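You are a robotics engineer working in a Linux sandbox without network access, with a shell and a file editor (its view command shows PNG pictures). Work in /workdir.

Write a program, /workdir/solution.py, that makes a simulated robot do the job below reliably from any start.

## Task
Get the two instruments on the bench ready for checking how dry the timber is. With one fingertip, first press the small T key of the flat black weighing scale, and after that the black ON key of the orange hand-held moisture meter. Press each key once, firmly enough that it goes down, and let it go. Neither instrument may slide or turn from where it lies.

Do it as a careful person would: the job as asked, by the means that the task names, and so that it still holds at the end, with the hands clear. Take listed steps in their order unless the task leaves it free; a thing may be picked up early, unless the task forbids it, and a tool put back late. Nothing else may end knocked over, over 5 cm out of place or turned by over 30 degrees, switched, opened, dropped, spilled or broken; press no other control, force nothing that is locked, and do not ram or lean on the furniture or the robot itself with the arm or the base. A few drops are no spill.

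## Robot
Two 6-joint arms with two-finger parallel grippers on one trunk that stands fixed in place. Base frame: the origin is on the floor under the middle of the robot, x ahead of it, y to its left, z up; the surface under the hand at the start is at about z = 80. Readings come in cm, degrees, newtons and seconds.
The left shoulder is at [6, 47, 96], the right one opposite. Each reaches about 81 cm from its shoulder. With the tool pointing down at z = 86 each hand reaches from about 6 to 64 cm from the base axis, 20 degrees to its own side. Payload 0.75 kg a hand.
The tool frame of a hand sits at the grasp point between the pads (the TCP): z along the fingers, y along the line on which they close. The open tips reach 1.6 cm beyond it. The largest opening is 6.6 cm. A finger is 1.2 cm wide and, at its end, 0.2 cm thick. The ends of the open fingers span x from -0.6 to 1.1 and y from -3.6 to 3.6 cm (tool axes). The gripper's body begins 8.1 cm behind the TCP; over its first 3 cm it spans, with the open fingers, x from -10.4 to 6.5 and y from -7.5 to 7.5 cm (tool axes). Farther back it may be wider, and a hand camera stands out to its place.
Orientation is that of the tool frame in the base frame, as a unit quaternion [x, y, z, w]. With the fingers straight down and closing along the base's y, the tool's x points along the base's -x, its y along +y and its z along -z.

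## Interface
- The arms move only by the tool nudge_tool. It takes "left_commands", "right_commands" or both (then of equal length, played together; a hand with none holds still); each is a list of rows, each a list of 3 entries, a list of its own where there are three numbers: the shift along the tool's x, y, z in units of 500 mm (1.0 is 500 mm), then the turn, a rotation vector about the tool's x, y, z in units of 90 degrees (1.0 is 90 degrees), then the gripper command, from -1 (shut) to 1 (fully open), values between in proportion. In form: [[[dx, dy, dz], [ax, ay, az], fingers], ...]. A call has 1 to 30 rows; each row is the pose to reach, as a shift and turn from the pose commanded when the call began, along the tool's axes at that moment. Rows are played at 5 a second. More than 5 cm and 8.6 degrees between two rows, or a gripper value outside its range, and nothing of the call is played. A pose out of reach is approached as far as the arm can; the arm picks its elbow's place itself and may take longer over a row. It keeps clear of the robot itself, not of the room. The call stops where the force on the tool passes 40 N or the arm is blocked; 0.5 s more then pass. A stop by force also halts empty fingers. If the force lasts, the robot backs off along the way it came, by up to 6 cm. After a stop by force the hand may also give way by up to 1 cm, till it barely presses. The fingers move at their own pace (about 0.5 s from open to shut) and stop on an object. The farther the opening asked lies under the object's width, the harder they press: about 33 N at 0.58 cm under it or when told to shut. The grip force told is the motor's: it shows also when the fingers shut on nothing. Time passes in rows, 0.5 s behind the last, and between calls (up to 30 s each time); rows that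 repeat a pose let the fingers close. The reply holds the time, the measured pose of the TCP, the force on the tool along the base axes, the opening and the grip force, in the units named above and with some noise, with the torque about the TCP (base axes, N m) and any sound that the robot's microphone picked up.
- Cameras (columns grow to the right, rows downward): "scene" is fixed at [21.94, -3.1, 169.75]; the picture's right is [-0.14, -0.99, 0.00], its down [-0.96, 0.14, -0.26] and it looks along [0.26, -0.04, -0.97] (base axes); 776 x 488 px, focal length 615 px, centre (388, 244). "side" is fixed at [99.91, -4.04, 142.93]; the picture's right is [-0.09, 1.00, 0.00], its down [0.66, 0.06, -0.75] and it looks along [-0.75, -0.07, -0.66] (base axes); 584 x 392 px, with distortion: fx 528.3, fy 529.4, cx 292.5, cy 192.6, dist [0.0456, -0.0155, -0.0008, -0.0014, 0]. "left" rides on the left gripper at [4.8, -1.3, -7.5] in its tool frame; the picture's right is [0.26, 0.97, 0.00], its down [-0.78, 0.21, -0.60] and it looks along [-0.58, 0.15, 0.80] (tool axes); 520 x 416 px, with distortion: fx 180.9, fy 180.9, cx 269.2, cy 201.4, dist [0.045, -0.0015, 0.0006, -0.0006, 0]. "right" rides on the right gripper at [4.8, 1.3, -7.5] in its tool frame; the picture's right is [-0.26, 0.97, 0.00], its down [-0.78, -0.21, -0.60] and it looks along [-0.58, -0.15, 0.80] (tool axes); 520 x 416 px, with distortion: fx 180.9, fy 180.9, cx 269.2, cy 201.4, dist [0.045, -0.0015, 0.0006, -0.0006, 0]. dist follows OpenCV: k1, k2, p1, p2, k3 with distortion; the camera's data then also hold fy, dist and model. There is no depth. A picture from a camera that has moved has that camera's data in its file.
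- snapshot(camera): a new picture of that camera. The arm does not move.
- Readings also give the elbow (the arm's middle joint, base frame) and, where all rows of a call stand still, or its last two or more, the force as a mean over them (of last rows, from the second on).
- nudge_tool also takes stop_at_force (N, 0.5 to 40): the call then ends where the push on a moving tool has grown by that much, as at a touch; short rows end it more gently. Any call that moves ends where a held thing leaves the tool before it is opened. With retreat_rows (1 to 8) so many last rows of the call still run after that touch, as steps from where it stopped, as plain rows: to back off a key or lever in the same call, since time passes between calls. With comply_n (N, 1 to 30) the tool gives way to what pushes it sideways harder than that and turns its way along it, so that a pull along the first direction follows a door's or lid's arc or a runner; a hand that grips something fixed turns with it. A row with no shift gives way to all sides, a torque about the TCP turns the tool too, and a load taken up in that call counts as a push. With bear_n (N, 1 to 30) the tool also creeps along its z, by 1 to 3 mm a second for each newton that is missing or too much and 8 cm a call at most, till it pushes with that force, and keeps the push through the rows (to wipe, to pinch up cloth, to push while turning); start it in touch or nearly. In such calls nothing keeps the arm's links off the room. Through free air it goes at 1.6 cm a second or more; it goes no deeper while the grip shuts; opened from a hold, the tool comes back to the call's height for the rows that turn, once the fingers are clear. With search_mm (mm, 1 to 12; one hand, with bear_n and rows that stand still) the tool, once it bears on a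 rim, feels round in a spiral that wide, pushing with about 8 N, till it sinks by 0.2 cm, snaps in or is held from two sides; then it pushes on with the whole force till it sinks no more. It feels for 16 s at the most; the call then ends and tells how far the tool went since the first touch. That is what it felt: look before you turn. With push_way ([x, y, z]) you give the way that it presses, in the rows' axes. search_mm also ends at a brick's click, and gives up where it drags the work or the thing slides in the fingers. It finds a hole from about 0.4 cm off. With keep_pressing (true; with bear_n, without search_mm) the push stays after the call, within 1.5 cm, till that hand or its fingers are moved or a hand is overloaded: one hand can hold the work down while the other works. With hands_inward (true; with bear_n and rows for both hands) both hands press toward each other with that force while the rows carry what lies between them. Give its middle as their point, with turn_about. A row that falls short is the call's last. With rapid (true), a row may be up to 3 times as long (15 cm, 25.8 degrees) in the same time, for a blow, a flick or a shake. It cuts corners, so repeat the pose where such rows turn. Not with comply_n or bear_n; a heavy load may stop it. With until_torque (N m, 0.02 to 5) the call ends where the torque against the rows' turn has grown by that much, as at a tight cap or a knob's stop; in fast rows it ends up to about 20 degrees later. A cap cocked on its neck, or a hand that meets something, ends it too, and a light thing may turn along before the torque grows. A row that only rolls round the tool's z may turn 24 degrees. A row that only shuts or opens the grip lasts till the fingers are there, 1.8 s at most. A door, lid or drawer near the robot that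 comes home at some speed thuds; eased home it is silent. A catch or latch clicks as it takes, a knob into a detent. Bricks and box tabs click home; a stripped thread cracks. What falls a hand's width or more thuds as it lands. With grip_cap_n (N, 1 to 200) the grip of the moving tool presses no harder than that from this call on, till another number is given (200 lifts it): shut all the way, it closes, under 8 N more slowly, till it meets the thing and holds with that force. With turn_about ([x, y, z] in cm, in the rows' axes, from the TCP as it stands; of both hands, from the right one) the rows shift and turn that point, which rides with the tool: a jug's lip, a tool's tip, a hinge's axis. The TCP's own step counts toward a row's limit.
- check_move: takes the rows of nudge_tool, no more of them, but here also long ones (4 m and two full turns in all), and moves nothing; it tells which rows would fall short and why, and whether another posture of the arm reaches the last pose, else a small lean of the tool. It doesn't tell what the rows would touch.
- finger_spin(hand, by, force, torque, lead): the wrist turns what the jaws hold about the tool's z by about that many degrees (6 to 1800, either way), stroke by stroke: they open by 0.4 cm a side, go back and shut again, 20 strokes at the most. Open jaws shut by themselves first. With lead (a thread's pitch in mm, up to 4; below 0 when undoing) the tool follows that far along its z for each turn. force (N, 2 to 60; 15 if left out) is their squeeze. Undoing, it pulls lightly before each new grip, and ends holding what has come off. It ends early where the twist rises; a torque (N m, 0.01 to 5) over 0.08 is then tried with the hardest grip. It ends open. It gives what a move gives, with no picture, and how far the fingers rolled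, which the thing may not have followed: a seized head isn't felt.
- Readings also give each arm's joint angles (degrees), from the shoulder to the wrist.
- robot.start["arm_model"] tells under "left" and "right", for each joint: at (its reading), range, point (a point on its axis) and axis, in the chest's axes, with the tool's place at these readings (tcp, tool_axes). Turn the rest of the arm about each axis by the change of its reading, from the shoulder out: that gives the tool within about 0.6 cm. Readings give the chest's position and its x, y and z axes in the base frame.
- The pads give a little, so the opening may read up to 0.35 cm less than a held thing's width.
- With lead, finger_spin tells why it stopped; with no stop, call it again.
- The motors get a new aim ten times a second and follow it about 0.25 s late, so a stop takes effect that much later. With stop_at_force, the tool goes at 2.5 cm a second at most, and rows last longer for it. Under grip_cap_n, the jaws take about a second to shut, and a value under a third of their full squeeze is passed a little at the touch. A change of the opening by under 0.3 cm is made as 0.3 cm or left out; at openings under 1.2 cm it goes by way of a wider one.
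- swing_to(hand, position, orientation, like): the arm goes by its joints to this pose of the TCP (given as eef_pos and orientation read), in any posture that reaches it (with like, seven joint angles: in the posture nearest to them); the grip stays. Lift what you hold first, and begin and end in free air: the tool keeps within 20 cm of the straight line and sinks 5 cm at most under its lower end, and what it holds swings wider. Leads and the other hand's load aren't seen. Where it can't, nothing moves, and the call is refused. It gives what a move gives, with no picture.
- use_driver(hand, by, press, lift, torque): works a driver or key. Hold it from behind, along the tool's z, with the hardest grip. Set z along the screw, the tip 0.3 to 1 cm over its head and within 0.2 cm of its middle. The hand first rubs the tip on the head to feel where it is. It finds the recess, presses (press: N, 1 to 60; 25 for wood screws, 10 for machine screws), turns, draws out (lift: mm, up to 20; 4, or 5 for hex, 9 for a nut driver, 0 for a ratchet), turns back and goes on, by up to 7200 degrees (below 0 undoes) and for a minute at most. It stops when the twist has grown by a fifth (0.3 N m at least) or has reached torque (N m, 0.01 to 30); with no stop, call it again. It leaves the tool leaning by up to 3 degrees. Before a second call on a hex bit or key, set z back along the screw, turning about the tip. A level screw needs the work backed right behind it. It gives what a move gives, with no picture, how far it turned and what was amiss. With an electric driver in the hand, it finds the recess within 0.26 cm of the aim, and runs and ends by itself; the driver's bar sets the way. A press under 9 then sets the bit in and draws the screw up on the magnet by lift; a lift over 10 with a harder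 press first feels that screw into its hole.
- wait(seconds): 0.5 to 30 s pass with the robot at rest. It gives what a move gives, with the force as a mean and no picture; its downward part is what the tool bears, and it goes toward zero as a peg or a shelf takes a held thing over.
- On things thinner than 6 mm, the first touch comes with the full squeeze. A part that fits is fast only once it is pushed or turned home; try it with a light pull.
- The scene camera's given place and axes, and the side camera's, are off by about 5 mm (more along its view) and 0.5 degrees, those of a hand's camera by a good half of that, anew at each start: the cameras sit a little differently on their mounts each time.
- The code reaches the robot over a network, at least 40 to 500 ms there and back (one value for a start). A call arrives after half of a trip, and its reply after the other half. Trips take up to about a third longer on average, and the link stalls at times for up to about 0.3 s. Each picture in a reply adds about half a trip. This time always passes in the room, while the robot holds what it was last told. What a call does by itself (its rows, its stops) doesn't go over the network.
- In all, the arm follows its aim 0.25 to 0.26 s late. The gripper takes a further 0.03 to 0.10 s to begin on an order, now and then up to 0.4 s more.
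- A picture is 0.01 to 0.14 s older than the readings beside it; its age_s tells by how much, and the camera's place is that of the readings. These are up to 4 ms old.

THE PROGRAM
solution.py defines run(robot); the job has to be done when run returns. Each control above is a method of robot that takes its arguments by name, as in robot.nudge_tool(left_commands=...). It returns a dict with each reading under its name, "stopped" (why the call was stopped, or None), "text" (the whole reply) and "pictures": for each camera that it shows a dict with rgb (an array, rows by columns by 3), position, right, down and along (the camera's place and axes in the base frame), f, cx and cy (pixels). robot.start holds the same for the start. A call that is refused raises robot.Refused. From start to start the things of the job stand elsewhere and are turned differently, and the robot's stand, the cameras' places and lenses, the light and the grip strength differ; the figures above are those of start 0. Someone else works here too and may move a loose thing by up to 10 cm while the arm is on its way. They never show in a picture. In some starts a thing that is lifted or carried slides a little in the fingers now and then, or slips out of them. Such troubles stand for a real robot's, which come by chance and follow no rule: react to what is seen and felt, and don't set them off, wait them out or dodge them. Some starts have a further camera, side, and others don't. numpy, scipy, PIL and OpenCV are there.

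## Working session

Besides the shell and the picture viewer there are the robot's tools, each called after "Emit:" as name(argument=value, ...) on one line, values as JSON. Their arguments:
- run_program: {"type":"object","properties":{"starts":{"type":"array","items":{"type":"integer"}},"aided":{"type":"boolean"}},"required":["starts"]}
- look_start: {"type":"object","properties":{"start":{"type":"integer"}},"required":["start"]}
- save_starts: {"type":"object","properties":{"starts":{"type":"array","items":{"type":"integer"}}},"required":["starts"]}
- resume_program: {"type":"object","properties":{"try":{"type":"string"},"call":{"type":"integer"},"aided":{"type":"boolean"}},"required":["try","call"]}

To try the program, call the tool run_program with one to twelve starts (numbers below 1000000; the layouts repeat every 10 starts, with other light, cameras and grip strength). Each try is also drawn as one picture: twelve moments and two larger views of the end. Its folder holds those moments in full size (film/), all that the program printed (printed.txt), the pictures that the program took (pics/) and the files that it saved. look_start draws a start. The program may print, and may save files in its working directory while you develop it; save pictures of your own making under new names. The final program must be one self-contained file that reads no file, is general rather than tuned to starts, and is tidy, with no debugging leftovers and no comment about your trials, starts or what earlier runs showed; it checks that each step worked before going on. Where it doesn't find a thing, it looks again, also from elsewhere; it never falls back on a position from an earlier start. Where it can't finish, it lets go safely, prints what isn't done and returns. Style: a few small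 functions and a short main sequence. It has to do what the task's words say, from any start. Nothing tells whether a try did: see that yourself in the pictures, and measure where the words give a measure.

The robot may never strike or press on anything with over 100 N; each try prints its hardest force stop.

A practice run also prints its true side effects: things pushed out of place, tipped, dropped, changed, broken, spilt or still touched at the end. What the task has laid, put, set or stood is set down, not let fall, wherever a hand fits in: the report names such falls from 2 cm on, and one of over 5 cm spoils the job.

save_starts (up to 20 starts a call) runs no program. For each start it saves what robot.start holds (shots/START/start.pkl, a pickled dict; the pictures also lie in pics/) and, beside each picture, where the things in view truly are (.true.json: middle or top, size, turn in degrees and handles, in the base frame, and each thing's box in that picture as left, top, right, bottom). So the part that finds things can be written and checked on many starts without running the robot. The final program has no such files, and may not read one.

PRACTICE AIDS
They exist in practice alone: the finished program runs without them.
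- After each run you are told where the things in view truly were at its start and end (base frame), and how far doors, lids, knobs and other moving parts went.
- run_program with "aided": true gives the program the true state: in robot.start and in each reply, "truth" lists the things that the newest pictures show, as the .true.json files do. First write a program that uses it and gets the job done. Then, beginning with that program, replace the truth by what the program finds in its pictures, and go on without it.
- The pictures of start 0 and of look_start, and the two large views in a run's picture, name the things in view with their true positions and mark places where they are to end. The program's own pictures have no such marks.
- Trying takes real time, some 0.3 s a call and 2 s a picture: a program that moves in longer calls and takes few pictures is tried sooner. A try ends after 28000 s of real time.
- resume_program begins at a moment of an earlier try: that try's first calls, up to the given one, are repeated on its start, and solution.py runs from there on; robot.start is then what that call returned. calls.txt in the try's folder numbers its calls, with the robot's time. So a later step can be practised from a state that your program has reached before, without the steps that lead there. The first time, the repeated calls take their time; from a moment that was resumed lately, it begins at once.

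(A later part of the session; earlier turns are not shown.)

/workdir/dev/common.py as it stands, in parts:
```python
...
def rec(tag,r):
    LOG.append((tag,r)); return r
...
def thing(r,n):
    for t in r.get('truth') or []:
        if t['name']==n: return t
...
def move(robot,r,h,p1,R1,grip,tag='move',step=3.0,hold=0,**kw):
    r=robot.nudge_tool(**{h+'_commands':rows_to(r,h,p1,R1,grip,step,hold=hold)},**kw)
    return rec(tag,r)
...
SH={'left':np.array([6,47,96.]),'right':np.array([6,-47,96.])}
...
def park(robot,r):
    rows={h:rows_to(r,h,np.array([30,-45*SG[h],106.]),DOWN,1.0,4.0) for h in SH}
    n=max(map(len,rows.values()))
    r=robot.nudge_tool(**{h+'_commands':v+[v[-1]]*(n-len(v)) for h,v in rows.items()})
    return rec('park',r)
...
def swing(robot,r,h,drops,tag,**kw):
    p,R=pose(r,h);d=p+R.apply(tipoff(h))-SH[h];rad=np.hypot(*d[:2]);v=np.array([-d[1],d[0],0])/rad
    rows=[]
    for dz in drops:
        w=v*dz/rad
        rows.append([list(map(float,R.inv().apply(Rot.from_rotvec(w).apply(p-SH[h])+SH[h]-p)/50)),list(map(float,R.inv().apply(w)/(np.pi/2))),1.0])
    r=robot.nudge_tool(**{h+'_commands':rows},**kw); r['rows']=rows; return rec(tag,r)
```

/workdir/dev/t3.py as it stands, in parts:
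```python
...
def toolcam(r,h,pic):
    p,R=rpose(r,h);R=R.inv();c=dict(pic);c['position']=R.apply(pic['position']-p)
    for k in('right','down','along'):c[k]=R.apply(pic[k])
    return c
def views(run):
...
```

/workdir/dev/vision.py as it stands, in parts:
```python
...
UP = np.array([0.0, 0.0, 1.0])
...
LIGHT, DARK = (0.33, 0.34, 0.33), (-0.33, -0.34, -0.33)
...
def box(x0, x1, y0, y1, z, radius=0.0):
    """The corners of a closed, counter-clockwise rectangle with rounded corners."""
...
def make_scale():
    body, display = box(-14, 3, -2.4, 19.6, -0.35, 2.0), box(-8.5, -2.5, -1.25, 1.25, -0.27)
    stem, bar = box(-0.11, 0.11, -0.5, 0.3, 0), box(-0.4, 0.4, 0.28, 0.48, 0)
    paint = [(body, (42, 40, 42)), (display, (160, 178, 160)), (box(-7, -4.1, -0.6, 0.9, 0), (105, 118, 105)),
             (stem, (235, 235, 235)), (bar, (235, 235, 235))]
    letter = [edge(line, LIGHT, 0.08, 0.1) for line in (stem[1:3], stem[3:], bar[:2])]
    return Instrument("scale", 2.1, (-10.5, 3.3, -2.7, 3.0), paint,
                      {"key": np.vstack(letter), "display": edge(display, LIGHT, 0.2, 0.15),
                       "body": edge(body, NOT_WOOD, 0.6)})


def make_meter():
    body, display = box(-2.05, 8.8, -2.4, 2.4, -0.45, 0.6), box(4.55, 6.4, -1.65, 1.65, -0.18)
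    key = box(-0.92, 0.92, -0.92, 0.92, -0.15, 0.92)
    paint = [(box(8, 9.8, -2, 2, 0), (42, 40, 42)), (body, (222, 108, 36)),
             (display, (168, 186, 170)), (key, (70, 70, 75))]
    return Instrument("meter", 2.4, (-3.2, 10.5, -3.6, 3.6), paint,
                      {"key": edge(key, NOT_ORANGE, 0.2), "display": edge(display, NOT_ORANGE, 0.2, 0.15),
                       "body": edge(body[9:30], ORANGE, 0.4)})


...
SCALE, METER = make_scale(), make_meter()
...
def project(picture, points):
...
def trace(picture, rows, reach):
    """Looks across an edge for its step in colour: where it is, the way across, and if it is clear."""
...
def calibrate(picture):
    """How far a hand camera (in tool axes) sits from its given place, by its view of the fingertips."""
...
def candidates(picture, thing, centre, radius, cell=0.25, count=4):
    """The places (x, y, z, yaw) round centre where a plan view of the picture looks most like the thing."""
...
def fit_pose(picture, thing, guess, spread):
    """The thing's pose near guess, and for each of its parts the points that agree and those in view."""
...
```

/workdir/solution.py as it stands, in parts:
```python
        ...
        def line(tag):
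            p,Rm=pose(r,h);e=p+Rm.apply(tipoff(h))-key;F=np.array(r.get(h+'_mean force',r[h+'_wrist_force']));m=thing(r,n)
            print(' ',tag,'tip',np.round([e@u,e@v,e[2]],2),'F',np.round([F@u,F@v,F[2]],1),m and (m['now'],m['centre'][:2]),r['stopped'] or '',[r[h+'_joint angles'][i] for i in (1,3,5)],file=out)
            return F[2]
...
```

View /workdir/m.png

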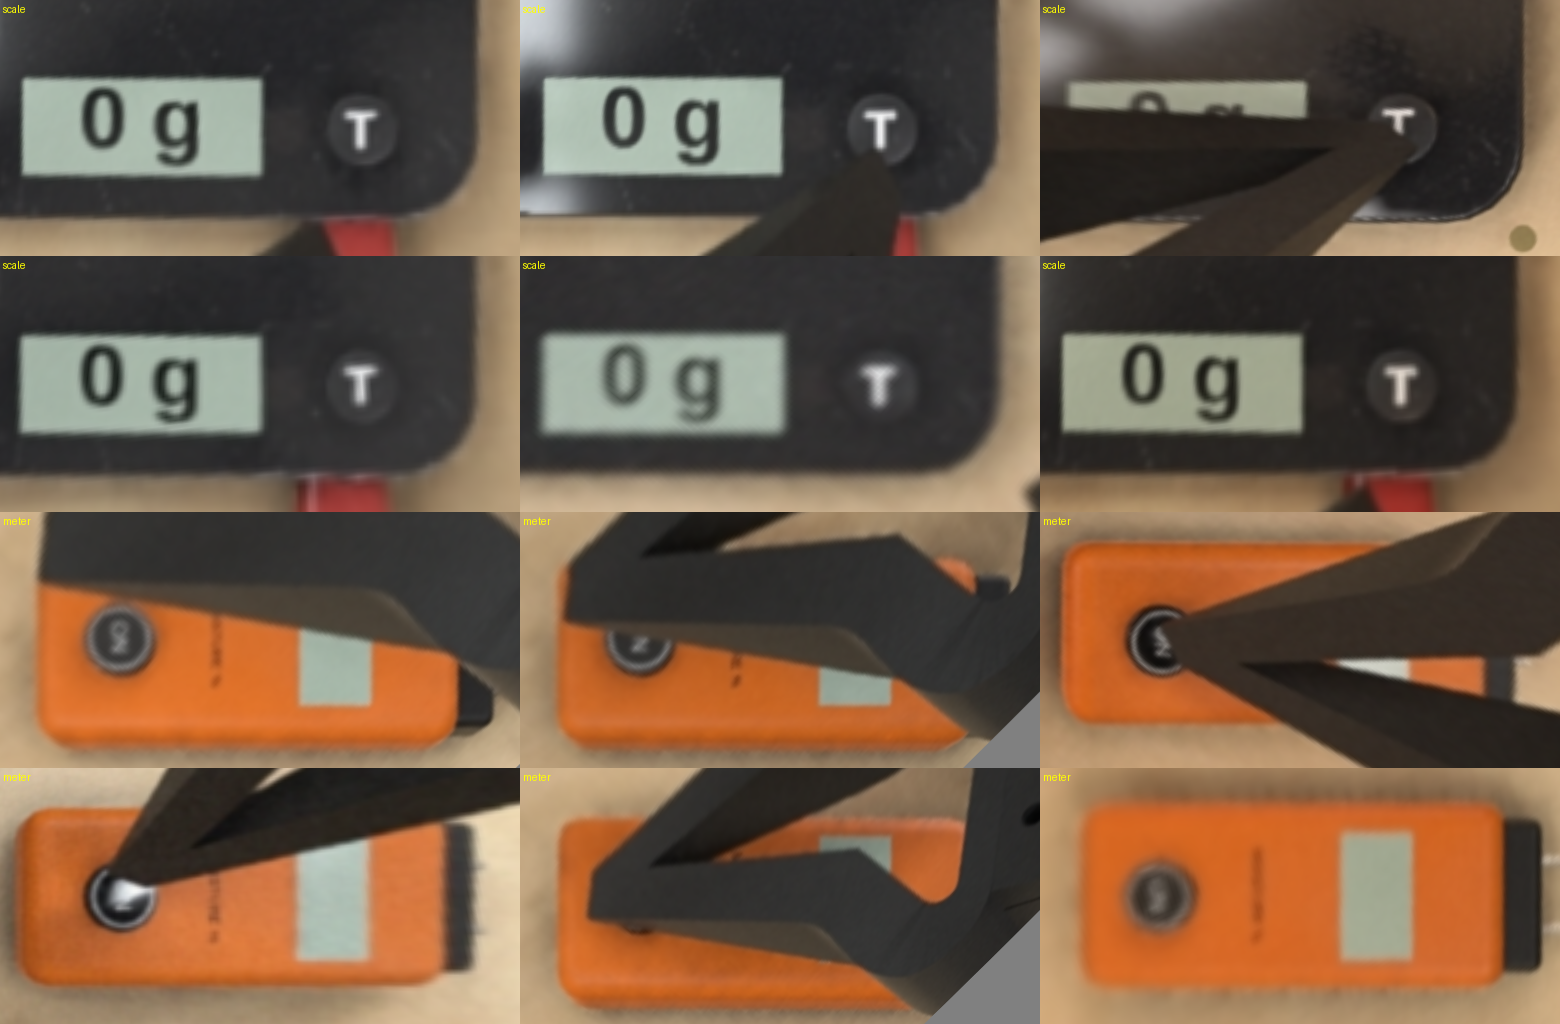

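```bash
cd /workdir; python3 - <<'E'
s=open('dev/vision.py').read()
s=s.replace("box(-14, 3, -2.4, 19.6, -0.35, 2.0), box(-8.5, -2.5, -1.25, 1.25, -0.27)","box(-14, 3, -2.4, 19.6, -0.44, 2.08), box(-8.53, -2.48, -1.25, 1.2, -0.29)")
s=s.replace("box(-0.11, 0.11, -0.5, 0.3, 0)","box(-0.12, 0.12, -0.5, 0.3, 0)")
s=s.replace("box(-2.05, 8.8, -2.4, 2.4, -0.45, 0.6), box(4.55, 6.4, -1.65, 1.65, -0.18)","box(-2.26, 8.7, -2.35, 2.35, -0.75, 0.7), box(4.48, 6.29, -1.6, 1.6, -0.18)")
s=s.replace("box(-0.92, 0.92, -0.92, 0.92, -0.15, 0.92)","box(-0.89, 0.89, -0.89, 0.89, -0.07, 0.89)")
open('dev/vision.py','w').write(s)
E
cat > dev/fcal3.py <<'E'
import sys; sys.path.insert(0,'dev')
from t3 import *
import glob
cams=[]
for s in range(20):
    d=pickle.load(open(f'shots/{s}/start.pkl','rb'))
    for h in('left','right'):
        c=toolcam(d,h,d['pictures'][h]);o,q=calibrate(c)
        if q>.55: cams.append((h,c,o))
for run in sys.argv[1:]:
    L=pickle.load(open(run+'/log.pkl','rb'))
    for h in('left','right'):
        ims=[r['pictures'][h]['rgb'] for t,r in L if h in r.get('pictures',{})]
        if len(ims)>3:
            c=toolcam(L[0][1],h,L[0][1]['pictures'][h]);c['rgb']=np.max(ims[:4],0);o,q=calibrate(c);cams.append((h,c,o))
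print(len(cams))
def rows(m):
    x1,x2,a,b,c,t,y=m;out=[]
    for side in(1,-1):
        for p,q,n in(((x1+a,y+t+b,-.4),(x1,y+t,1.6),18),((x1,y,1.6),(x2,y,1.6),7),((x2,y,1.6),(x2+c,y,-.4),16)):
            p,q=np.array(p)*(1,side,1),np.array(q)*(1,side,1);k=np.linspace(.15,.85,n)[:,None]
            out.append(np.hstack([p+(q-p)*k,np.tile(np.r_[side*(q-p)/np.linalg.norm(q-p),DARK],(n,1))]))
    return np.vstack(out)
m=np.array([1,-.03,.4,.82,-.34,0,3.3]);off=np.array([c[2] for c in cams]);M=7
for reach in(3,2,2):
    obs=[trace(c,rows(m)-np.r_[o,np.zeros(6)],reach) for (h,c,_),o in zip(cams,off)]
    def res(x):
        R=rows(x[:M])[:,:3];O=x[M:].reshape(-1,3)
        r=np.concatenate([np.sum((project(c,R-o)-f)*l,1)*k for (h,c,_),o,(f,l,k) in zip(cams,O,obs)])/.5
        return np.r_[np.sign(r)*np.sqrt(np.log1p(r*r))/2,O.ravel()/.3,(x[6]-3.3)/.002]
    sol=least_squares(res,np.r_[m,off.ravel()],max_nfev=12);m=sol.x[:M];off=sol.x[M:].reshape(-1,3);print(m.round(3).tolist(),sol.cost)
for h in('left','right'):
    o=off[[c[0]==h for c in cams]];print(h,len(o),o.mean(0),o.std(0))
E
python3 dev/fcal3.py runs/004_start* runs/005_start*
cat > dev/t4.py <<'E'
import sys; sys.path.insert(0,'dev')
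from t3 import *
from common import tipoff,SH
for run in sys.argv[1:]:
    prev=None;L=pickle.load(open(run+'/log.pkl','rb'));est={}
    for i,pic,T,key,yaw,last,h in views(run):
        if T is not prev:
            guess=np.r_[candidates(pic,T,key,8)[0],0,0];sp=np.array([1,1,.7,.1,.06,.06]);prev=T;z=99;hist=[]
        zz=pic['tip'][2]-key[2]
        if zz>z+1: z=-99;continue
        z=zz
        pose,q=fit_pose(pic,T,guess,sp);guess=pose;sp=np.array([.3,.3,.3,.03,.02,.02])
        p,R=rpose(last,h);n=('meter power button','kitchen scale tare button')[T is SCALE]
        hist.append(pose[:3]-key)
        if thing(last,n)['now']>0.1:
            u=key-SH[h];u[2]=0;u/=np.linalg.norm(u);B=np.array([u,np.cross(UP,u),UP])
            print('   ',T.name,'lean %.0f'%np.degrees(np.arccos(-R.as_matrix()[2,2])),'pressed tip-key: own fit',B@(pic['tip']-pose[:3]),'prev fit',B@(pic['tip']-key-hist[-2]),'first fit',B@(pic['tip']-key-hist[0]))
E
python3 dev/t4.py runs/004_start* runs/005_start*
```

```text
26
[0.802, -0.174, 0.426, 0.784, -0.341, 0.235, 3.299] 115.70612707636542
[0.81, -0.176, 0.414, 0.806, -0.336, 0.227, 3.299] 116.64255259996732
[0.808, -0.171, 0.416, 0.802, -0.345, 0.229, 3.299] 114.50313652585727
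left 19 [ 0.    0.12 -0.13] [0.22 0.27 0.32]
right 7 [-0.01 -0.03 -0.2 ] [0.13 0.14 0.19]
runs/004_start0 right calib [-0.03  0.17 -0.45] 1.00
    scale lean 16 pressed tip-key: own fit [ 0.39  0.79 -0.22] prev fit [ 0.41  0.79 -0.22] first fit [ 0.43  0.68 -0.19]
    meter lean 42 pressed tip-key: own fit [ 0.67  1.09 -0.35] prev fit [ 0.85  1.23 -0.21] first fit [ 0.79  1.05 -0.12]
runs/004_start5 left calib [ 0.16  0.23 -0.14] 1.00
    scale lean 15 pressed tip-key: own fit [ 0.04 -0.59 -0.16] prev fit [ 0.03 -0.57 -0.21] first fit [-0.01 -0.82 -0.24]
    meter lean 16 pressed tip-key: own fit [-0.04 -0.27 -0.32] prev fit [ 0.39 -0.39 -0.31] first fit [ 0.38 -0.99 -0.31]
runs/004_start8 left calib [ 0.38 -0.01 -0.25] 1.00
    scale lean 47 pressed tip-key: own fit [ 0.19  0.4  -0.12] prev fit [ 0.2   0.41 -0.1 ] first fit [ 0.06  0.29 -0.1 ]
    meter lean 16 pressed tip-key: own fit [-0.28 -0.38 -0.09] prev fit [ 0.06 -0.42 -0.09] first fit [-0.5  -0.75 -0.49]
runs/005_start0 right calib [-0.03  0.17 -0.45] 1.00
    scale lean 12 pressed tip-key: own fit [ 0.22  0.77 -0.22] prev fit [ 0.21  0.77 -0.18] first fit [ 0.19  0.78 -0.05]
    meter lean 38 pressed tip-key: own fit [ 0.47  0.94 -0.26] prev fit [ 0.58  1.01 -0.15] first fit [ 0.47  0.83 -0.11]
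runs/005_start14 left calib [-0.16  0.57  0.21] 1.00
    scale lean 35 pressed tip-key: own fit [-0.11  0.13 -0.14] prev fit [-0.08  0.11 -0.17] first fit [-0.23  0.14 -0.26]
    meter lean 11 pressed tip-key: own fit [-0.15 -0.31 -0.13] prev fit [-0.26 -0.34 -0.18] first fit [-0.2  -0.68 -0.14]
runs/005_start29 right calib [ 0.34 -0.19 -0.13] 1.00
    scale lean 12 pressed tip-key: own fit [ 0.17  0.43 -0.23] prev fit [ 0.18  0.43 -0.19] first fit [ 0.14  0.4  -0.08]
    meter lean 34 pressed tip-key: own fit [ 0.41  0.71 -0.11] prev fit [ 0.37  0.7  -0.1 ] first fit [ 0.26  0.75 -0.2 ]
```

```bash
cd /workdir; cat > dev/e4.py <<'E'
def run(robot):
    out=open('steps.txt','w')
    r=rec('start',robot.start)
    r=park(robot,r)
    h='right';u=np.array([.55,.835,0]);u/=np.linalg.norm(u);Z=np.array([0,0,1.]);a=np.radians(42)
    z=u*np.sin(a)-Z*np.cos(a);y=(u*np.cos(a)+Z*np.sin(a));R=Rot.from_matrix(np.stack([np.cross(y,z),y,z],1))
    for dist in (53,55,57,58.5):
        w=SH[h]+dist*(u*np.cos(.2)+Z*np.sin(.2));line=[]
        def note():
            F=np.array(r[h+'_wrist_force']);line.append('%.0f%s'%(np.linalg.norm(F)*np.sign(F@u),'!'+r['stopped'] if r['stopped'] else ''))
        for pre in (-4,4):
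            r=move(robot,r,h,w+20*z+pre*u*(pre<0)+(pre>0)*.8*u,R,1.0);note()
            r=move(robot,r,h,w+20*z,R,1.0);note()
            r=swing(robot,r,h,np.arange(1,13)*.3,'down');note()
            r=swing(robot,r,h,[-1,-2,-3,-4,-5,-6],'up');note()
            r=swing(robot,r,h,[2,4,6],'down');note()
            r=swing(robot,r,h,[-3,-6,-9],'up');note();line.append('|')
        print(dist,' '.join(line),file=out)
    out.close()
E
cat dev/common.py dev/e4.py > solution.py
```

```text
(no output)
```

Emit:
run_program(starts=[29,10,38,44], aided=true)

```text
start 29: the program ran to its end; ended at 80 s after 49 calls; force stops 1, the hardest at 40 N; side effects: none; picture: runs/006_start29/film.png
truly, at the start (base frame, cm): kitchen scale tare button middle [51.5, -23.6, 81.9], slid to -0.0 (shut 0.0, open 0.2); meter power button middle [38.3, 11.6, 82.3], slid to -0.0 (shut 0.0, open 0.2); kitchen scale middle [46.0, -15.0, 80.9], turned 0.0 degrees; moisture meter middle [34.3, 10.6, 81.1], turned -165.0 degrees; paint brush middle [51.5, -34.0, 80.7], turned -88.0 degrees; wax tin lid middle [59.0, -38.0, 83.2], turned -90.0 degrees; medium sanding block middle [62.9, 10.0, 81.3], turned -5.0 degrees; wax tin middle [59.0, -38.0, 81.7], turned -90.0 degrees; fine sanding block middle [63.3, 1.5, 81.3], turned -1.0 degrees; coarse sanding block middle [62.5, 18.5, 81.3], turned -3.0 degrees; oak bowl middle [68.0, -22.0, 82.9], turned -90.0 degrees; felt wax block middle [70.0, -37.5, 81.1]; wax stick middle [71.5, 18.0, 81.0], turned -82.0 degrees; felt buffer middle [73.5, 6.0, 82.4], turned -90.0 degrees
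truly, at the end (base frame, cm): kitchen scale tare button middle [51.5, -23.6, 81.9], slid to -0.0 (shut 0.0, open 0.2); meter power button middle [38.3, 11.6, 82.3], slid to -0.0 (shut 0.0, open 0.2); kitchen scale middle [46.0, -15.0, 80.9], turned 0.0 degrees; moisture meter middle [34.3, 10.6, 81.1], turned -165.0 degrees; medium sanding block middle [62.9, 10.0, 81.3], turned -5.0 degrees; coarse sanding block middle [62.5, 18.5, 81.3], turned -3.0 degrees; fine sanding block middle [63.3, 1.5, 81.3], turned -1.0 degrees; wax stick middle [71.5, 18.0, 81.0], turned -82.0 degrees; felt buffer middle [73.5, 6.0, 82.4], turned -90.0 degrees; pencil middle [76.0, 30.0, 80.4], turned 86.0 degrees; parting tool middle [53.2, 67.0, 81.7], turned 89.0 degrees; bowl gouge middle [60.8, 54.0, 81.7], turned 91.0 degrees; oil bottle cap middle [84.0, 0.5, 95.3], turned -90.0 degrees; finishing oil bottle middle [84.0, 0.5, 87.9], turned -90.0 degrees; oil cup middle [80.0, -8.0, 82.3], turned -90.0 degrees; oak bowl middle [68.0, -22.0, 82.9], turned -90.0 degrees
truly, parts that move: kitchen scale tare button slides from 0 (shut) to 2 (open) mm: -0 at the start, -0 to -0 on the way, -0 at the end; meter power button slides from 0 (shut) to 2 (open) mm: -0 at the start, -0 to -0 on the way, -0 at the end; tailstock lock lever turns from 0 (shut) to 80 (open) degrees: -0 at the start, -0 to -0 on the way, -0 at the end

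start 10: the program ran to its end; ended at 80 s after 49 calls; force stops 0; side effects: none; picture: runs/006_start10/film.png
truly, at the start (base frame, cm): kitchen scale tare button middle [56.5, -23.6, 81.9], slid to -0.0 (shut 0.0, open 0.2); meter power button middle [46.0, 8.2, 82.3], slid to -0.0 (shut 0.0, open 0.2); kitchen scale middle [51.0, -15.0, 80.9], turned 0.0 degrees; moisture meter middle [44.0, 4.6, 81.1], turned -119.0 degrees; paint brush middle [56.5, -34.0, 80.7], turned -88.0 degrees
truly, at the end (base frame, cm): kitchen scale tare button middle [56.5, -23.6, 81.9], slid to -0.0 (shut 0.0, open 0.2); meter power button middle [46.0, 8.2, 82.3], slid to -0.0 (shut 0.0, open 0.2); kitchen scale middle [51.0, -15.0, 80.9], turned 0.0 degrees; moisture meter middle [44.0, 4.6, 81.1], turned -119.0 degrees; medium sanding block middle [67.9, 10.0, 81.3], turned -5.0 degrees; coarse sanding block middle [67.5, 18.5, 81.3], turned -3.0 degrees; fine sanding block middle [68.3, 1.5, 81.3], turned -1.0 degrees; wax stick middle [76.5, 18.0, 81.0], turned -82.0 degrees; felt buffer middle [78.5, 6.0, 82.4], turned -90.0 degrees; parting tool middle [58.2, 67.0, 81.7], turned 89.0 degrees; pencil middle [81.0, 30.0, 80.4], turned 86.0 degrees; bowl gouge middle [65.8, 54.0, 81.7], turned 91.0 degrees
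truly, parts that move: kitchen scale tare button slides from 0 (shut) to 2 (open) mm: -0 at the start, -0 to -0 on the way, -0 at the end; meter power button slides from 0 (shut) to 2 (open) mm: -0 at the start, -0 to -0 on the way, -0 at the end

start 38: the program ran to its end; ended at 78 s after 49 calls; force stops 0; side effects: none; picture: runs/006_start38/film.png
truly, at the start (base frame, cm): kitchen scale tare button middle [35.7, -16.2, 81.9], slid to -0.0 (shut 0.0, open 0.2); meter power button middle [34.0, 18.2, 82.3], slid to -0.0 (shut 0.0, open 0.2); kitchen scale middle [32.9, -6.4, 80.9], turned -17.0 degrees; moisture meter middle [35.4, 22.1, 81.1], turned 71.0 degrees; paint brush middle [51.5, -24.0, 80.7], turned -88.0 degrees; wax tin lid middle [59.0, -28.0, 83.2], turned -90.0 degrees; wax tin middle [59.0, -28.0, 81.7], turned -90.0 degrees; oak bowl middle [68.0, -12.0, 82.9], turned -90.0 degrees; fine sanding block middle [63.3, 11.5, 81.3], turned -1.0 degrees; medium sanding block middle [62.9, 20.0, 81.3], turned -5.0 degrees; coarse sanding block middle [62.5, 28.5, 81.3], turned -3.0 degrees; felt wax block middle [70.0, -27.5, 81.1]
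truly, at the end (base frame, cm): kitchen scale tare button middle [35.7, -16.2, 81.9], slid to -0.0 (shut 0.0, open 0.2); meter power button middle [34.0, 18.2, 82.3], slid to -0.0 (shut 0.0, open 0.2); kitchen scale middle [32.9, -6.4, 80.9], turned -17.0 degrees; moisture meter middle [35.4, 22.1, 81.1], turned 71.0 degrees; fine sanding block middle [63.3, 11.5, 81.3], turned -1.0 degrees; medium sanding block middle [62.9, 20.0, 81.3], turned -5.0 degrees; coarse sanding block middle [62.5, 28.5, 81.3], turned -3.0 degrees; felt buffer middle [73.5, 16.0, 82.4], turned -90.0 degrees; wax stick middle [71.5, 28.0, 81.0], turned -82.0 degrees; oak bowl middle [68.0, -12.0, 82.9], turned -90.0 degrees; oil cup middle [80.0, 2.0, 82.3], turned -90.0 degrees; oil bottle cap middle [84.0, 10.5, 95.3], turned -90.0 degrees; finishing oil bottle middle [84.0, 10.5, 87.9], turned -90.0 degrees; paint brush middle [51.5, -24.0, 80.7], turned -88.0 degrees; bowl gouge middle [60.9, 64.0, 81.7], turned 91.0 degrees; pencil middle [76.0, 40.0, 80.4], turned 86.0 degrees
truly, parts that move: kitchen scale tare button slides from 0 (shut) to 2 (open) mm: -0 at the start, -0 to -0 on the way, -0 at the end; meter power button slides from 0 (shut) to 2 (open) mm: -0 at the start, -0 to -0 on the way, -0 at the end

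start 44: the program ran to its end; ended at 89 s after 49 calls; force stops 0; side effects: none; picture: runs/006_start44/film.png
truly, at the start (base frame, cm): kitchen scale tare button middle [40.2, -10.8, 81.9], slid to -0.0 (shut 0.0, open 0.2); meter power button middle [42.0, 19.8, 82.3], slid to -0.0 (shut 0.0, open 0.2); kitchen scale middle [32.1, -17.1, 80.9], turned 95.0 degrees; moisture meter middle [42.4, 15.6, 81.1], turned -85.0 degrees; coarse sanding block middle [62.5, 18.5, 81.3], turned -3.0 degrees; medium sanding block middle [62.9, 10.0, 81.3], turned -5.0 degrees; paint brush middle [51.5, -34.0, 80.7], turned -88.0 degrees
truly, at the end (base frame, cm): kitchen scale tare button middle [40.2, -10.8, 81.9], slid to -0.0 (shut 0.0, open 0.2); meter power button middle [42.0, 19.8, 82.3], slid to -0.0 (shut 0.0, open 0.2); kitchen scale middle [32.1, -17.1, 80.9], turned 95.0 degrees; moisture meter middle [42.4, 15.6, 81.1], turned -85.0 degrees; medium sanding block middle [62.9, 10.0, 81.3], turned -5.0 degrees; coarse sanding block middle [62.5, 18.5, 81.3], turned -3.0 degrees; fine sanding block middle [63.3, 1.5, 81.3], turned -1.0 degrees; wax stick middle [71.5, 18.0, 81.0], turned -82.0 degrees; felt buffer middle [73.5, 6.0, 82.4], turned -90.0 degrees; pencil middle [76.0, 30.0, 80.4], turned 86.0 degrees; parting tool middle [53.2, 67.0, 81.7], turned 89.0 degrees; bowl gouge middle [60.8, 54.0, 81.7], turned 91.0 degrees; oil bottle cap middle [84.0, 0.5, 95.3], turned -90.0 degrees; finishing oil bottle middle [84.0, 0.5, 87.9], turned -90.0 degrees; oil cup middle [80.0, -8.0, 82.3], turned -90.0 degrees; oak bowl middle [68.0, -22.0, 82.9], turned -90.0 degrees
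truly, parts that move: kitchen scale tare button slides from 0 (shut) to 2 (open) mm: -0 at the start, -0 to -0 on the way, -0 at the end; meter power button slides from 0 (shut) to 2 (open) mm: -0 at the start, -0 to -0 on the way, -0 at the end; tailstock lock lever turns from 0 (shut) to 80 (open) degrees: -0 at the start, -0 to -0 on the way, -0 at the end
```

```bash
cd /workdir; for d in runs/006_*; do echo $d; cut -c1-400 $d/steps.txt; done
```

```text
runs/006_start10
53 -16 -20 -13 13 -11 17 | -22 7 -20 14 -15 18 |
55 23 -23 -15 14 -24 9 | -24 5 -21 23 -5 13 |
57 25 -25 8 13 -7 -7 | -29 8 -8 20 7 -7 |
58.5 27 -29 -11 20 7 34 | -33 14 -29 -8 -14 8 |
runs/006_start29
53 -17 -22 -8 22 -10 11 | -24 7 -19 19 -8 14 |
55 24 -24 -18 14 -18 -8 | -27 8 -5 20 -5 7 |
57 27 -29 -14 20 -7 18 | -32 10 -7 -10 -29 14 |
58.5 29 -31 -22 32 -12 35 | -35 17 -35 19 -15 -35!stopped in row 3 (right hand): the force on the tool passed its limit at 40 N (the readings are from after the stop); the commanded pose is now the measured one |
runs/006_start38
53 -18 -23 -23 11 -19 8 | -24 8 -7 9 7 15 |
55 26 -26 -14 16 8 15 | -27 8 -19 18 -5 -9 |
57 28 -29 -19 32 -11 22 | -32 8 -15 18 -13 14 |
58.5 29 -34 -34 24 -34 -9 | -37 17 8 10 -12 32 |
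runs/006_start44
53 -16 -20 -21 12 -15 12 | -21 7 -13 18 -7 11 |
55 23 -21 -14 20 -12 11 | -24 6 -21 9 -9 14 |
57 25 -26 -27 9 -15 10 | -29 7 -10 19 -16 13 |
58.5 27 -27 7 20 -30 20 | -32 11 -10 25 -29 8 |
```

```bash
cd /workdir && ls . dev runs && cat dev/common.py && cat dev/vision.py
```

```text
.:
dev
m.png
m_hand.png
m_keys.png
m_scene_00.png
m_scene_01.png
m_scene_10.png
m_scene_11.png
pics
runs
shots
solution.py
start0
summ.py

dev:
ba.py
common.py
e1.py
e2.py
e3.py
e4.py
fcal.py
fcal2.py
fcal3.py
geo.py
mont.py
t1.py
t2.py
t3.py
t4.py
tpl_meter.npy
tpl_scale.npy
vision.py

runs:
002_start0
003_start0
004_start0
004_start5
004_start8
005_start0
005_start14
005_start29
006_start10
006_start29
006_start38
006_start44
import pickle, numpy as np
from scipy.spatial.transform import Rotation as Rot
LOG=[]
def rec(tag,r):
    LOG.append((tag,r)); return r
def dump():
    pickle.dump(LOG,open('log.pkl','wb'))
def pose(r,h):
    return np.array(r[h+'_eef_pos'],float), Rot.from_quat(r[h+'_orientation'])
def thing(r,n):
    for t in r.get('truth') or []:
        if t['name']==n: return t
def show(tag,r,h):
    p,R=pose(r,h)
    print(tag,'t',r['time_s'],p,r[h+'_orientation'],'F',r[h+'_wrist_force'],'w',r[h+'_grip_width'],'stop',r['stopped'],list(r.get('pictures',{})),[(t['name'][:5],t['now']) for t in (r.get('truth') or []) if 'now' in t])
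def rows_to(r,h,p1,R1,grip,step=3.0,ang=7.0,hold=0):
    p,R=pose(r,h)
    d=R.inv().apply(p1-p); w=(R.inv()*R1).as_rotvec(degrees=True)
    n=int(max(1,np.ceil(np.linalg.norm(d)/step),np.ceil(np.linalg.norm(w)/ang)))
    rows=[[list(map(float,d*k/n/50)),list(map(float,w*k/n/90)),grip] for k in range(1,n+1)]
    return rows+[rows[-1]]*hold
def move(robot,r,h,p1,R1,grip,tag='move',step=3.0,hold=0,**kw):
    r=robot.nudge_tool(**{h+'_commands':rows_to(r,h,p1,R1,grip,step,hold=hold)},**kw)
    return rec(tag,r)
DOWN=Rot.from_quat([0,1,0,0])
def snap(robot,c):
    s=rec('snap_'+c,robot.snapshot(camera=c)); return s
def keys(s): return [(t['name'][:5],t['now']) for t in (s.get('truth') or []) if 'now' in t]
SH={'left':np.array([6,47,96.]),'right':np.array([6,-47,96.])}
SG={'left':-1,'right':1}
def tipoff(h): return np.array([0,-SG[h]*3.45,1.6])
def lean(h,key,wmax=57.0):
    d=key-SH[h];r=np.hypot(*d[:2]);u=np.array([d[0]/r,d[1]/r,0]);Z=np.array([0,0,1.])
    for deg in range(15,60):
        a=np.radians(deg);z=u*np.sin(a)-Z*np.cos(a);y=SG[h]*(u*np.cos(a)+Z*np.sin(a))
        R=Rot.from_matrix(np.stack([np.cross(y,z),y,z],1))
        if np.linalg.norm(key-R.apply(tipoff(h)+[0,0,20])-SH[h])<wmax: break
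    return deg,u,R
def park(robot,r):
    rows={h:rows_to(r,h,np.array([30,-45*SG[h],106.]),DOWN,1.0,4.0) for h in SH}
    n=max(map(len,rows.values()))
    r=robot.nudge_tool(**{h+'_commands':v+[v[-1]]*(n-len(v)) for h,v in rows.items()})
    return rec('park',r)
def shift(robot,r,h,d,tag,n=1,hold=2,**kw):
    p,R=pose(r,h);d=R.inv().apply(d)/50
    rows=[[list(map(float,d*k/n)),[0,0,0],1.0] for k in range(1,n+1)]
    r=robot.nudge_tool(**{h+'_commands':rows+[rows[-1]]*hold},**kw); return rec(tag,r)
def swing(robot,r,h,drops,tag,**kw):
    p,R=pose(r,h);d=p+R.apply(tipoff(h))-SH[h];rad=np.hypot(*d[:2]);v=np.array([-d[1],d[0],0])/rad
    rows=[]
    for dz in drops:
        w=v*dz/rad
        rows.append([list(map(float,R.inv().apply(Rot.from_rotvec(w).apply(p-SH[h])+SH[h]-p)/50)),list(map(float,R.inv().apply(w)/(np.pi/2))),1.0])
    r=robot.nudge_tool(**{h+'_commands':rows},**kw); r['rows']=rows; return rec(tag,r)
from dataclasses import dataclass

import cv2
import numpy as np
from scipy.optimize import least_squares
from scipy.spatial.transform import Rotation

UP = np.array([0.0, 0.0, 1.0])

# ---------------------------------------------------------------- shapes
# An edge is a table of rows: point, tangent, and the mix of R, G, B that is
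# higher on its left than on its right.

LIGHT, DARK = (0.33, 0.34, 0.33), (-0.33, -0.34, -0.33)
NOT_WOOD, ORANGE, NOT_ORANGE = (-1.0, 0.0, 0.5), (1.0, -1.0, 0.0), (-0.5, 0.0, 0.5)


def edge(corners, colour, spacing, margin=0.0):
    rows = []
    for a, b in zip(np.array(corners[:-1], float), np.array(corners[1:], float)):
        length = np.linalg.norm(b - a)
        span = length - 2 * margin
        count = max(1, round(span / spacing))
        for along in margin + span * (np.arange(count) + 0.5) / count:
            rows.append([*(a + (b - a) * along / length), *((b - a) / length), *colour])
    return np.array(rows)


def box(x0, x1, y0, y1, z, radius=0.0):
    """The corners of a closed, counter-clockwise rectangle with rounded corners."""
    centres = [(x1 - radius, y1 - radius), (x0 + radius, y1 - radius),
               (x0 + radius, y0 + radius), (x1 - radius, y0 + radius)]
    corners = [(x + radius * np.cos(a), y + radius * np.sin(a), z)
               for k, (x, y) in enumerate(centres)
               for a in np.radians(90 * k + np.linspace(0, 90, 10 if radius else 1))]
    corners = [c for c, after in zip(corners, corners[1:] + corners[:1]) if not np.allclose(c, after)]
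    return corners + corners[:1]


@dataclass
class Instrument:
    """Its look from above, in cm from the middle of its key's top."""
    name: str
    key_height: float  # over the bench
    window: tuple      # the part of it that is searched for: x0, x1, y0, y1
    paint: list        # (corners, RGB), in the order of painting
    edges: dict


def make_scale():
    body, display = box(-14, 3, -2.4, 19.6, -0.44, 2.08), box(-8.53, -2.48, -1.25, 1.2, -0.29)
    stem, bar = box(-0.12, 0.12, -0.5, 0.3, 0), box(-0.4, 0.4, 0.28, 0.48, 0)
    paint = [(body, (42, 40, 42)), (display, (160, 178, 160)), (box(-7, -4.1, -0.6, 0.9, 0), (105, 118, 105)),
             (stem, (235, 235, 235)), (bar, (235, 235, 235))]
    letter = [edge(line, LIGHT, 0.08, 0.1) for line in (stem[1:3], stem[3:], bar[:2])]
    return Instrument("scale", 2.1, (-10.5, 3.3, -2.7, 3.0), paint,
                      {"key": np.vstack(letter), "display": edge(display, LIGHT, 0.2, 0.15),
                       "body": edge(body, NOT_WOOD, 0.6)})


def make_meter():
    body, display = box(-2.26, 8.7, -2.35, 2.35, -0.75, 0.7), box(4.48, 6.29, -1.6, 1.6, -0.18)
    key = box(-0.89, 0.89, -0.89, 0.89, -0.07, 0.89)
    paint = [(box(8, 9.8, -2, 2, 0), (42, 40, 42)), (body, (222, 108, 36)),
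             (display, (168, 186, 170)), (key, (70, 70, 75))]
    return Instrument("meter", 2.4, (-3.2, 10.5, -3.6, 3.6), paint,
                      {"key": edge(key, NOT_ORANGE, 0.2), "display": edge(display, NOT_ORANGE, 0.2, 0.15),
                       "body": edge(body[9:30], ORANGE, 0.4)})


def make_finger(side):
    """The three edges that outline an open finger's end in its hand's camera (tool axes)."""
    corners = np.array([(1.4, 4.12, -0.4), (1.0, 3.3, 1.6), (-0.03, 3.3, 1.6), (-0.37, 3.3, -0.4)])
    corners = (corners * (1, side, 1))[::side]
    return [edge(corners[k:k + 2], DARK, 0.1, 0.2) for k in range(3)]


SCALE, METER = make_scale(), make_meter()
FINGERS = [make_finger(1), make_finger(-1)]

# ---------------------------------------------------------------- seeing


def project(picture, points):
    axes = np.array([picture["right"], picture["down"], picture["along"]])
    seen = (points - picture["position"]) @ axes.T
    depth = np.maximum(seen[..., 2], 0.3 * np.hypot(seen[..., 0], seen[..., 1]) + 1e-6)
    x, y = seen[..., 0] / depth, seen[..., 1] / depth
    k1, k2, p1, p2, k3 = picture.get("dist", np.zeros(5))
    r2 = x * x + y * y
    gain = 1 + k1 * r2 + k2 * r2 ** 2 + k3 * r2 ** 3
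    x, y = (x * gain + 2 * p1 * x * y + p2 * (r2 + 2 * x * x),
            y * gain + 2 * p2 * x * y + p1 * (r2 + 2 * y * y))
    return np.stack([picture["cx"] + picture["f"] * x, picture["cy"] + picture.get("fy", picture["f"]) * y], -1)


def sample(picture, pixels):
    smooth = cv2.GaussianBlur(picture["rgb"].astype(np.float32), (0, 0), 0.6)
    return cv2.remap(smooth, pixels.astype(np.float32), None, cv2.INTER_LINEAR, borderValue=(128, 128, 128))


def in_picture(picture, rows):
    """The pixels of an edge's points, and the unit vectors to their left."""
    pixels = project(picture, rows[:, :3])
    ahead = project(picture, rows[:, :3] + 0.01 * rows[:, 3:6]) - pixels
    return pixels, ahead[:, ::-1] * (1, -1) / np.linalg.norm(ahead, axis=1, keepdims=True)


def trace(picture, rows, reach):
    """Looks across an edge for its step in colour: where it is, the way across, and if it is clear."""
    pixels, left = in_picture(picture, rows)
    across = np.arange(-reach - 1, reach + 1.01, 0.25)
    level = np.einsum("nsc,nc->ns", sample(picture, pixels[:, None] + across[:, None] * left[:, None]), rows[:, 6:])
    step = level[:, 8:] - level[:, :-8]
    offset = across[4:-4][step.argmax(1)]
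    return pixels + offset[:, None] * left, left, (step.max(1) > 12) & (abs(offset) < reach)


def fit_edges(picture, place, guess, spread, usable):
    """Moves the edges place(values) onto the picture's; gives the values and which points agree."""
    values = guess
    for reach in (7, 5, 3, 2):
        found, left, clear = trace(picture, place(values), reach)

        def misses(trial):
            return np.sum((project(picture, place(trial)[:, :3]) - found) * left, 1)

        def costs(trial):
            off = misses(trial)[clear & usable] / (reach / 4)
            return np.r_[np.sign(off) * np.sqrt(np.log1p(off ** 2)) / 2, (trial - guess) / spread]

        values = least_squares(costs, values, x_scale=spread, max_nfev=20).x
    return values, clear & (abs(misses(values)) < 1.2)


def calibrate(picture):
    """How far a hand camera (in tool axes) sits from its given place, by its view of the fingertips."""
    rows = np.vstack([part for finger in FINGERS for part in finger])

    def place(offset):
        return rows - np.r_[offset, np.zeros(6)]

    def contrast(offset):
        pixels, left = in_picture(picture, place(offset))
        step = np.diff(sample(picture, np.stack([pixels + 2 * left, pixels - 2 * left])).mean(2), axis=0)
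        return np.clip(step, -40, 40).sum()

    steps = np.linspace(-1, 1, 11)
    guess = max((a * picture["right"] + b * picture["down"] for a in steps for b in steps), key=contrast)
    offset, agree = fit_edges(picture, place, guess, np.full(3, 0.5), True)
    return offset, min(half.mean() for half in np.split(agree, 2))


def unhidden(picture, pixels):
    """Which of the pixels are in the picture and not behind a finger."""
    size = np.array(picture["rgb"].shape[1::-1])
    free = np.all((pixels > 4) & (pixels < size - 5), -1)
    for finger in picture.get("fingers", []):
        free &= np.any([(pixels - point) @ left < -4 for point, left in finger], 0)
    return free


def features(rgb):
    red, green, blue = np.moveaxis(rgb.astype(np.float32), -1, 0)
    return np.dstack([green, 3 * (red - green), 2 * (green - blue)])


def candidates(picture, thing, centre, radius, cell=0.25, count=4):
    """The places (x, y, z, yaw) round centre where a plan view of the picture looks most like the thing."""
    x0, x1, y0, y1 = thing.window
    drawing = np.full((round((y1 - y0) / cell) * 8, round((x1 - x0) / cell) * 8, 3), (200, 172, 135), np.uint8)
    for corners, colour in thing.paint:
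        cv2.fillPoly(drawing, [np.int32((np.array(corners)[:, :2] - (x0, y0)) * 8 / cell)], colour)
    template = features(cv2.resize(drawing, None, fx=1 / 8, fy=1 / 8, interpolation=cv2.INTER_AREA))
    steps = np.arange(-round((radius + 11) / cell), round((radius + 11) / cell) + 1) * cell
    grid = np.dstack([*np.meshgrid(steps, steps), np.zeros((len(steps),) * 2)])
    plan = features(sample(picture, project(picture, centre + grid)))
    peaks = []
    for yaw in range(0, 360, 6):
        turned = cv2.warpAffine(plan, cv2.getRotationMatrix2D(((len(steps) - 1) / 2,) * 2, yaw, 1), plan.shape[:2],
                                borderMode=cv2.BORDER_REPLICATE)
        _, score, _, (column, row) = cv2.minMaxLoc(cv2.matchTemplate(turned, template, cv2.TM_CCOEFF_NORMED))
        key = grid[row, column] - (x0 + cell / 2, y0 + cell / 2, 0)
        peaks.append((score, *(centre + Rotation.from_euler("z", yaw, True).apply(key)), np.radians(yaw)))
    chosen = []
    for score, *place in sorted(peaks, reverse=True):
        if all(np.hypot(*np.subtract(place, other)[:2]) > 1.5 for other in chosen):
            chosen.append(np.array([*place,score]))
            chosen[-1]=chosen[-1][:4]; SCORES.append(score)
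    return chosen[:count]
SCORES=[]

def placed(rows, pose, pivot):
    """An edge as the camera's data show it. A pose is the key's x, y, z, the thing's yaw, and
    the small tilt about x and y, round pivot, by which the camera's data are off."""
    tilt = Rotation.from_rotvec([*pose[4:], 0]).as_matrix()
    turn = tilt @ Rotation.from_rotvec(pose[3] * UP).as_matrix()
    return np.hstack([rows[:, :3] @ turn.T + pivot + tilt @ (pose[:3] - pivot), rows[:, 3:6] @ turn.T, rows[:, 6:]])


def fit_pose(picture, thing, guess, spread):
    """The thing's pose near guess, and for each of its parts the points that agree and those in view."""
    pivot = picture.get("tip", guess[:3])
    rows = np.vstack(list(thing.edges.values()))
    part = np.array([name for name, points in thing.edges.items() for _ in points])
    start = placed(rows, guess, pivot)
    far_side = np.sum(np.cross(start[:, 3:6], UP) * (picture["position"] - start[:, :3]), 1) < 0
    usable = unhidden(picture, project(picture, start[:, :3])) & ((part != "body") | far_side)
    pose, agree = fit_edges(picture, lambda values: placed(rows, values, pivot), guess, spread, usable)
    return pose, {name: (agree[usable & (part == name)].sum(), (usable & (part == name)).sum(), (part==name).sum()) for name in thing.edges}
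```

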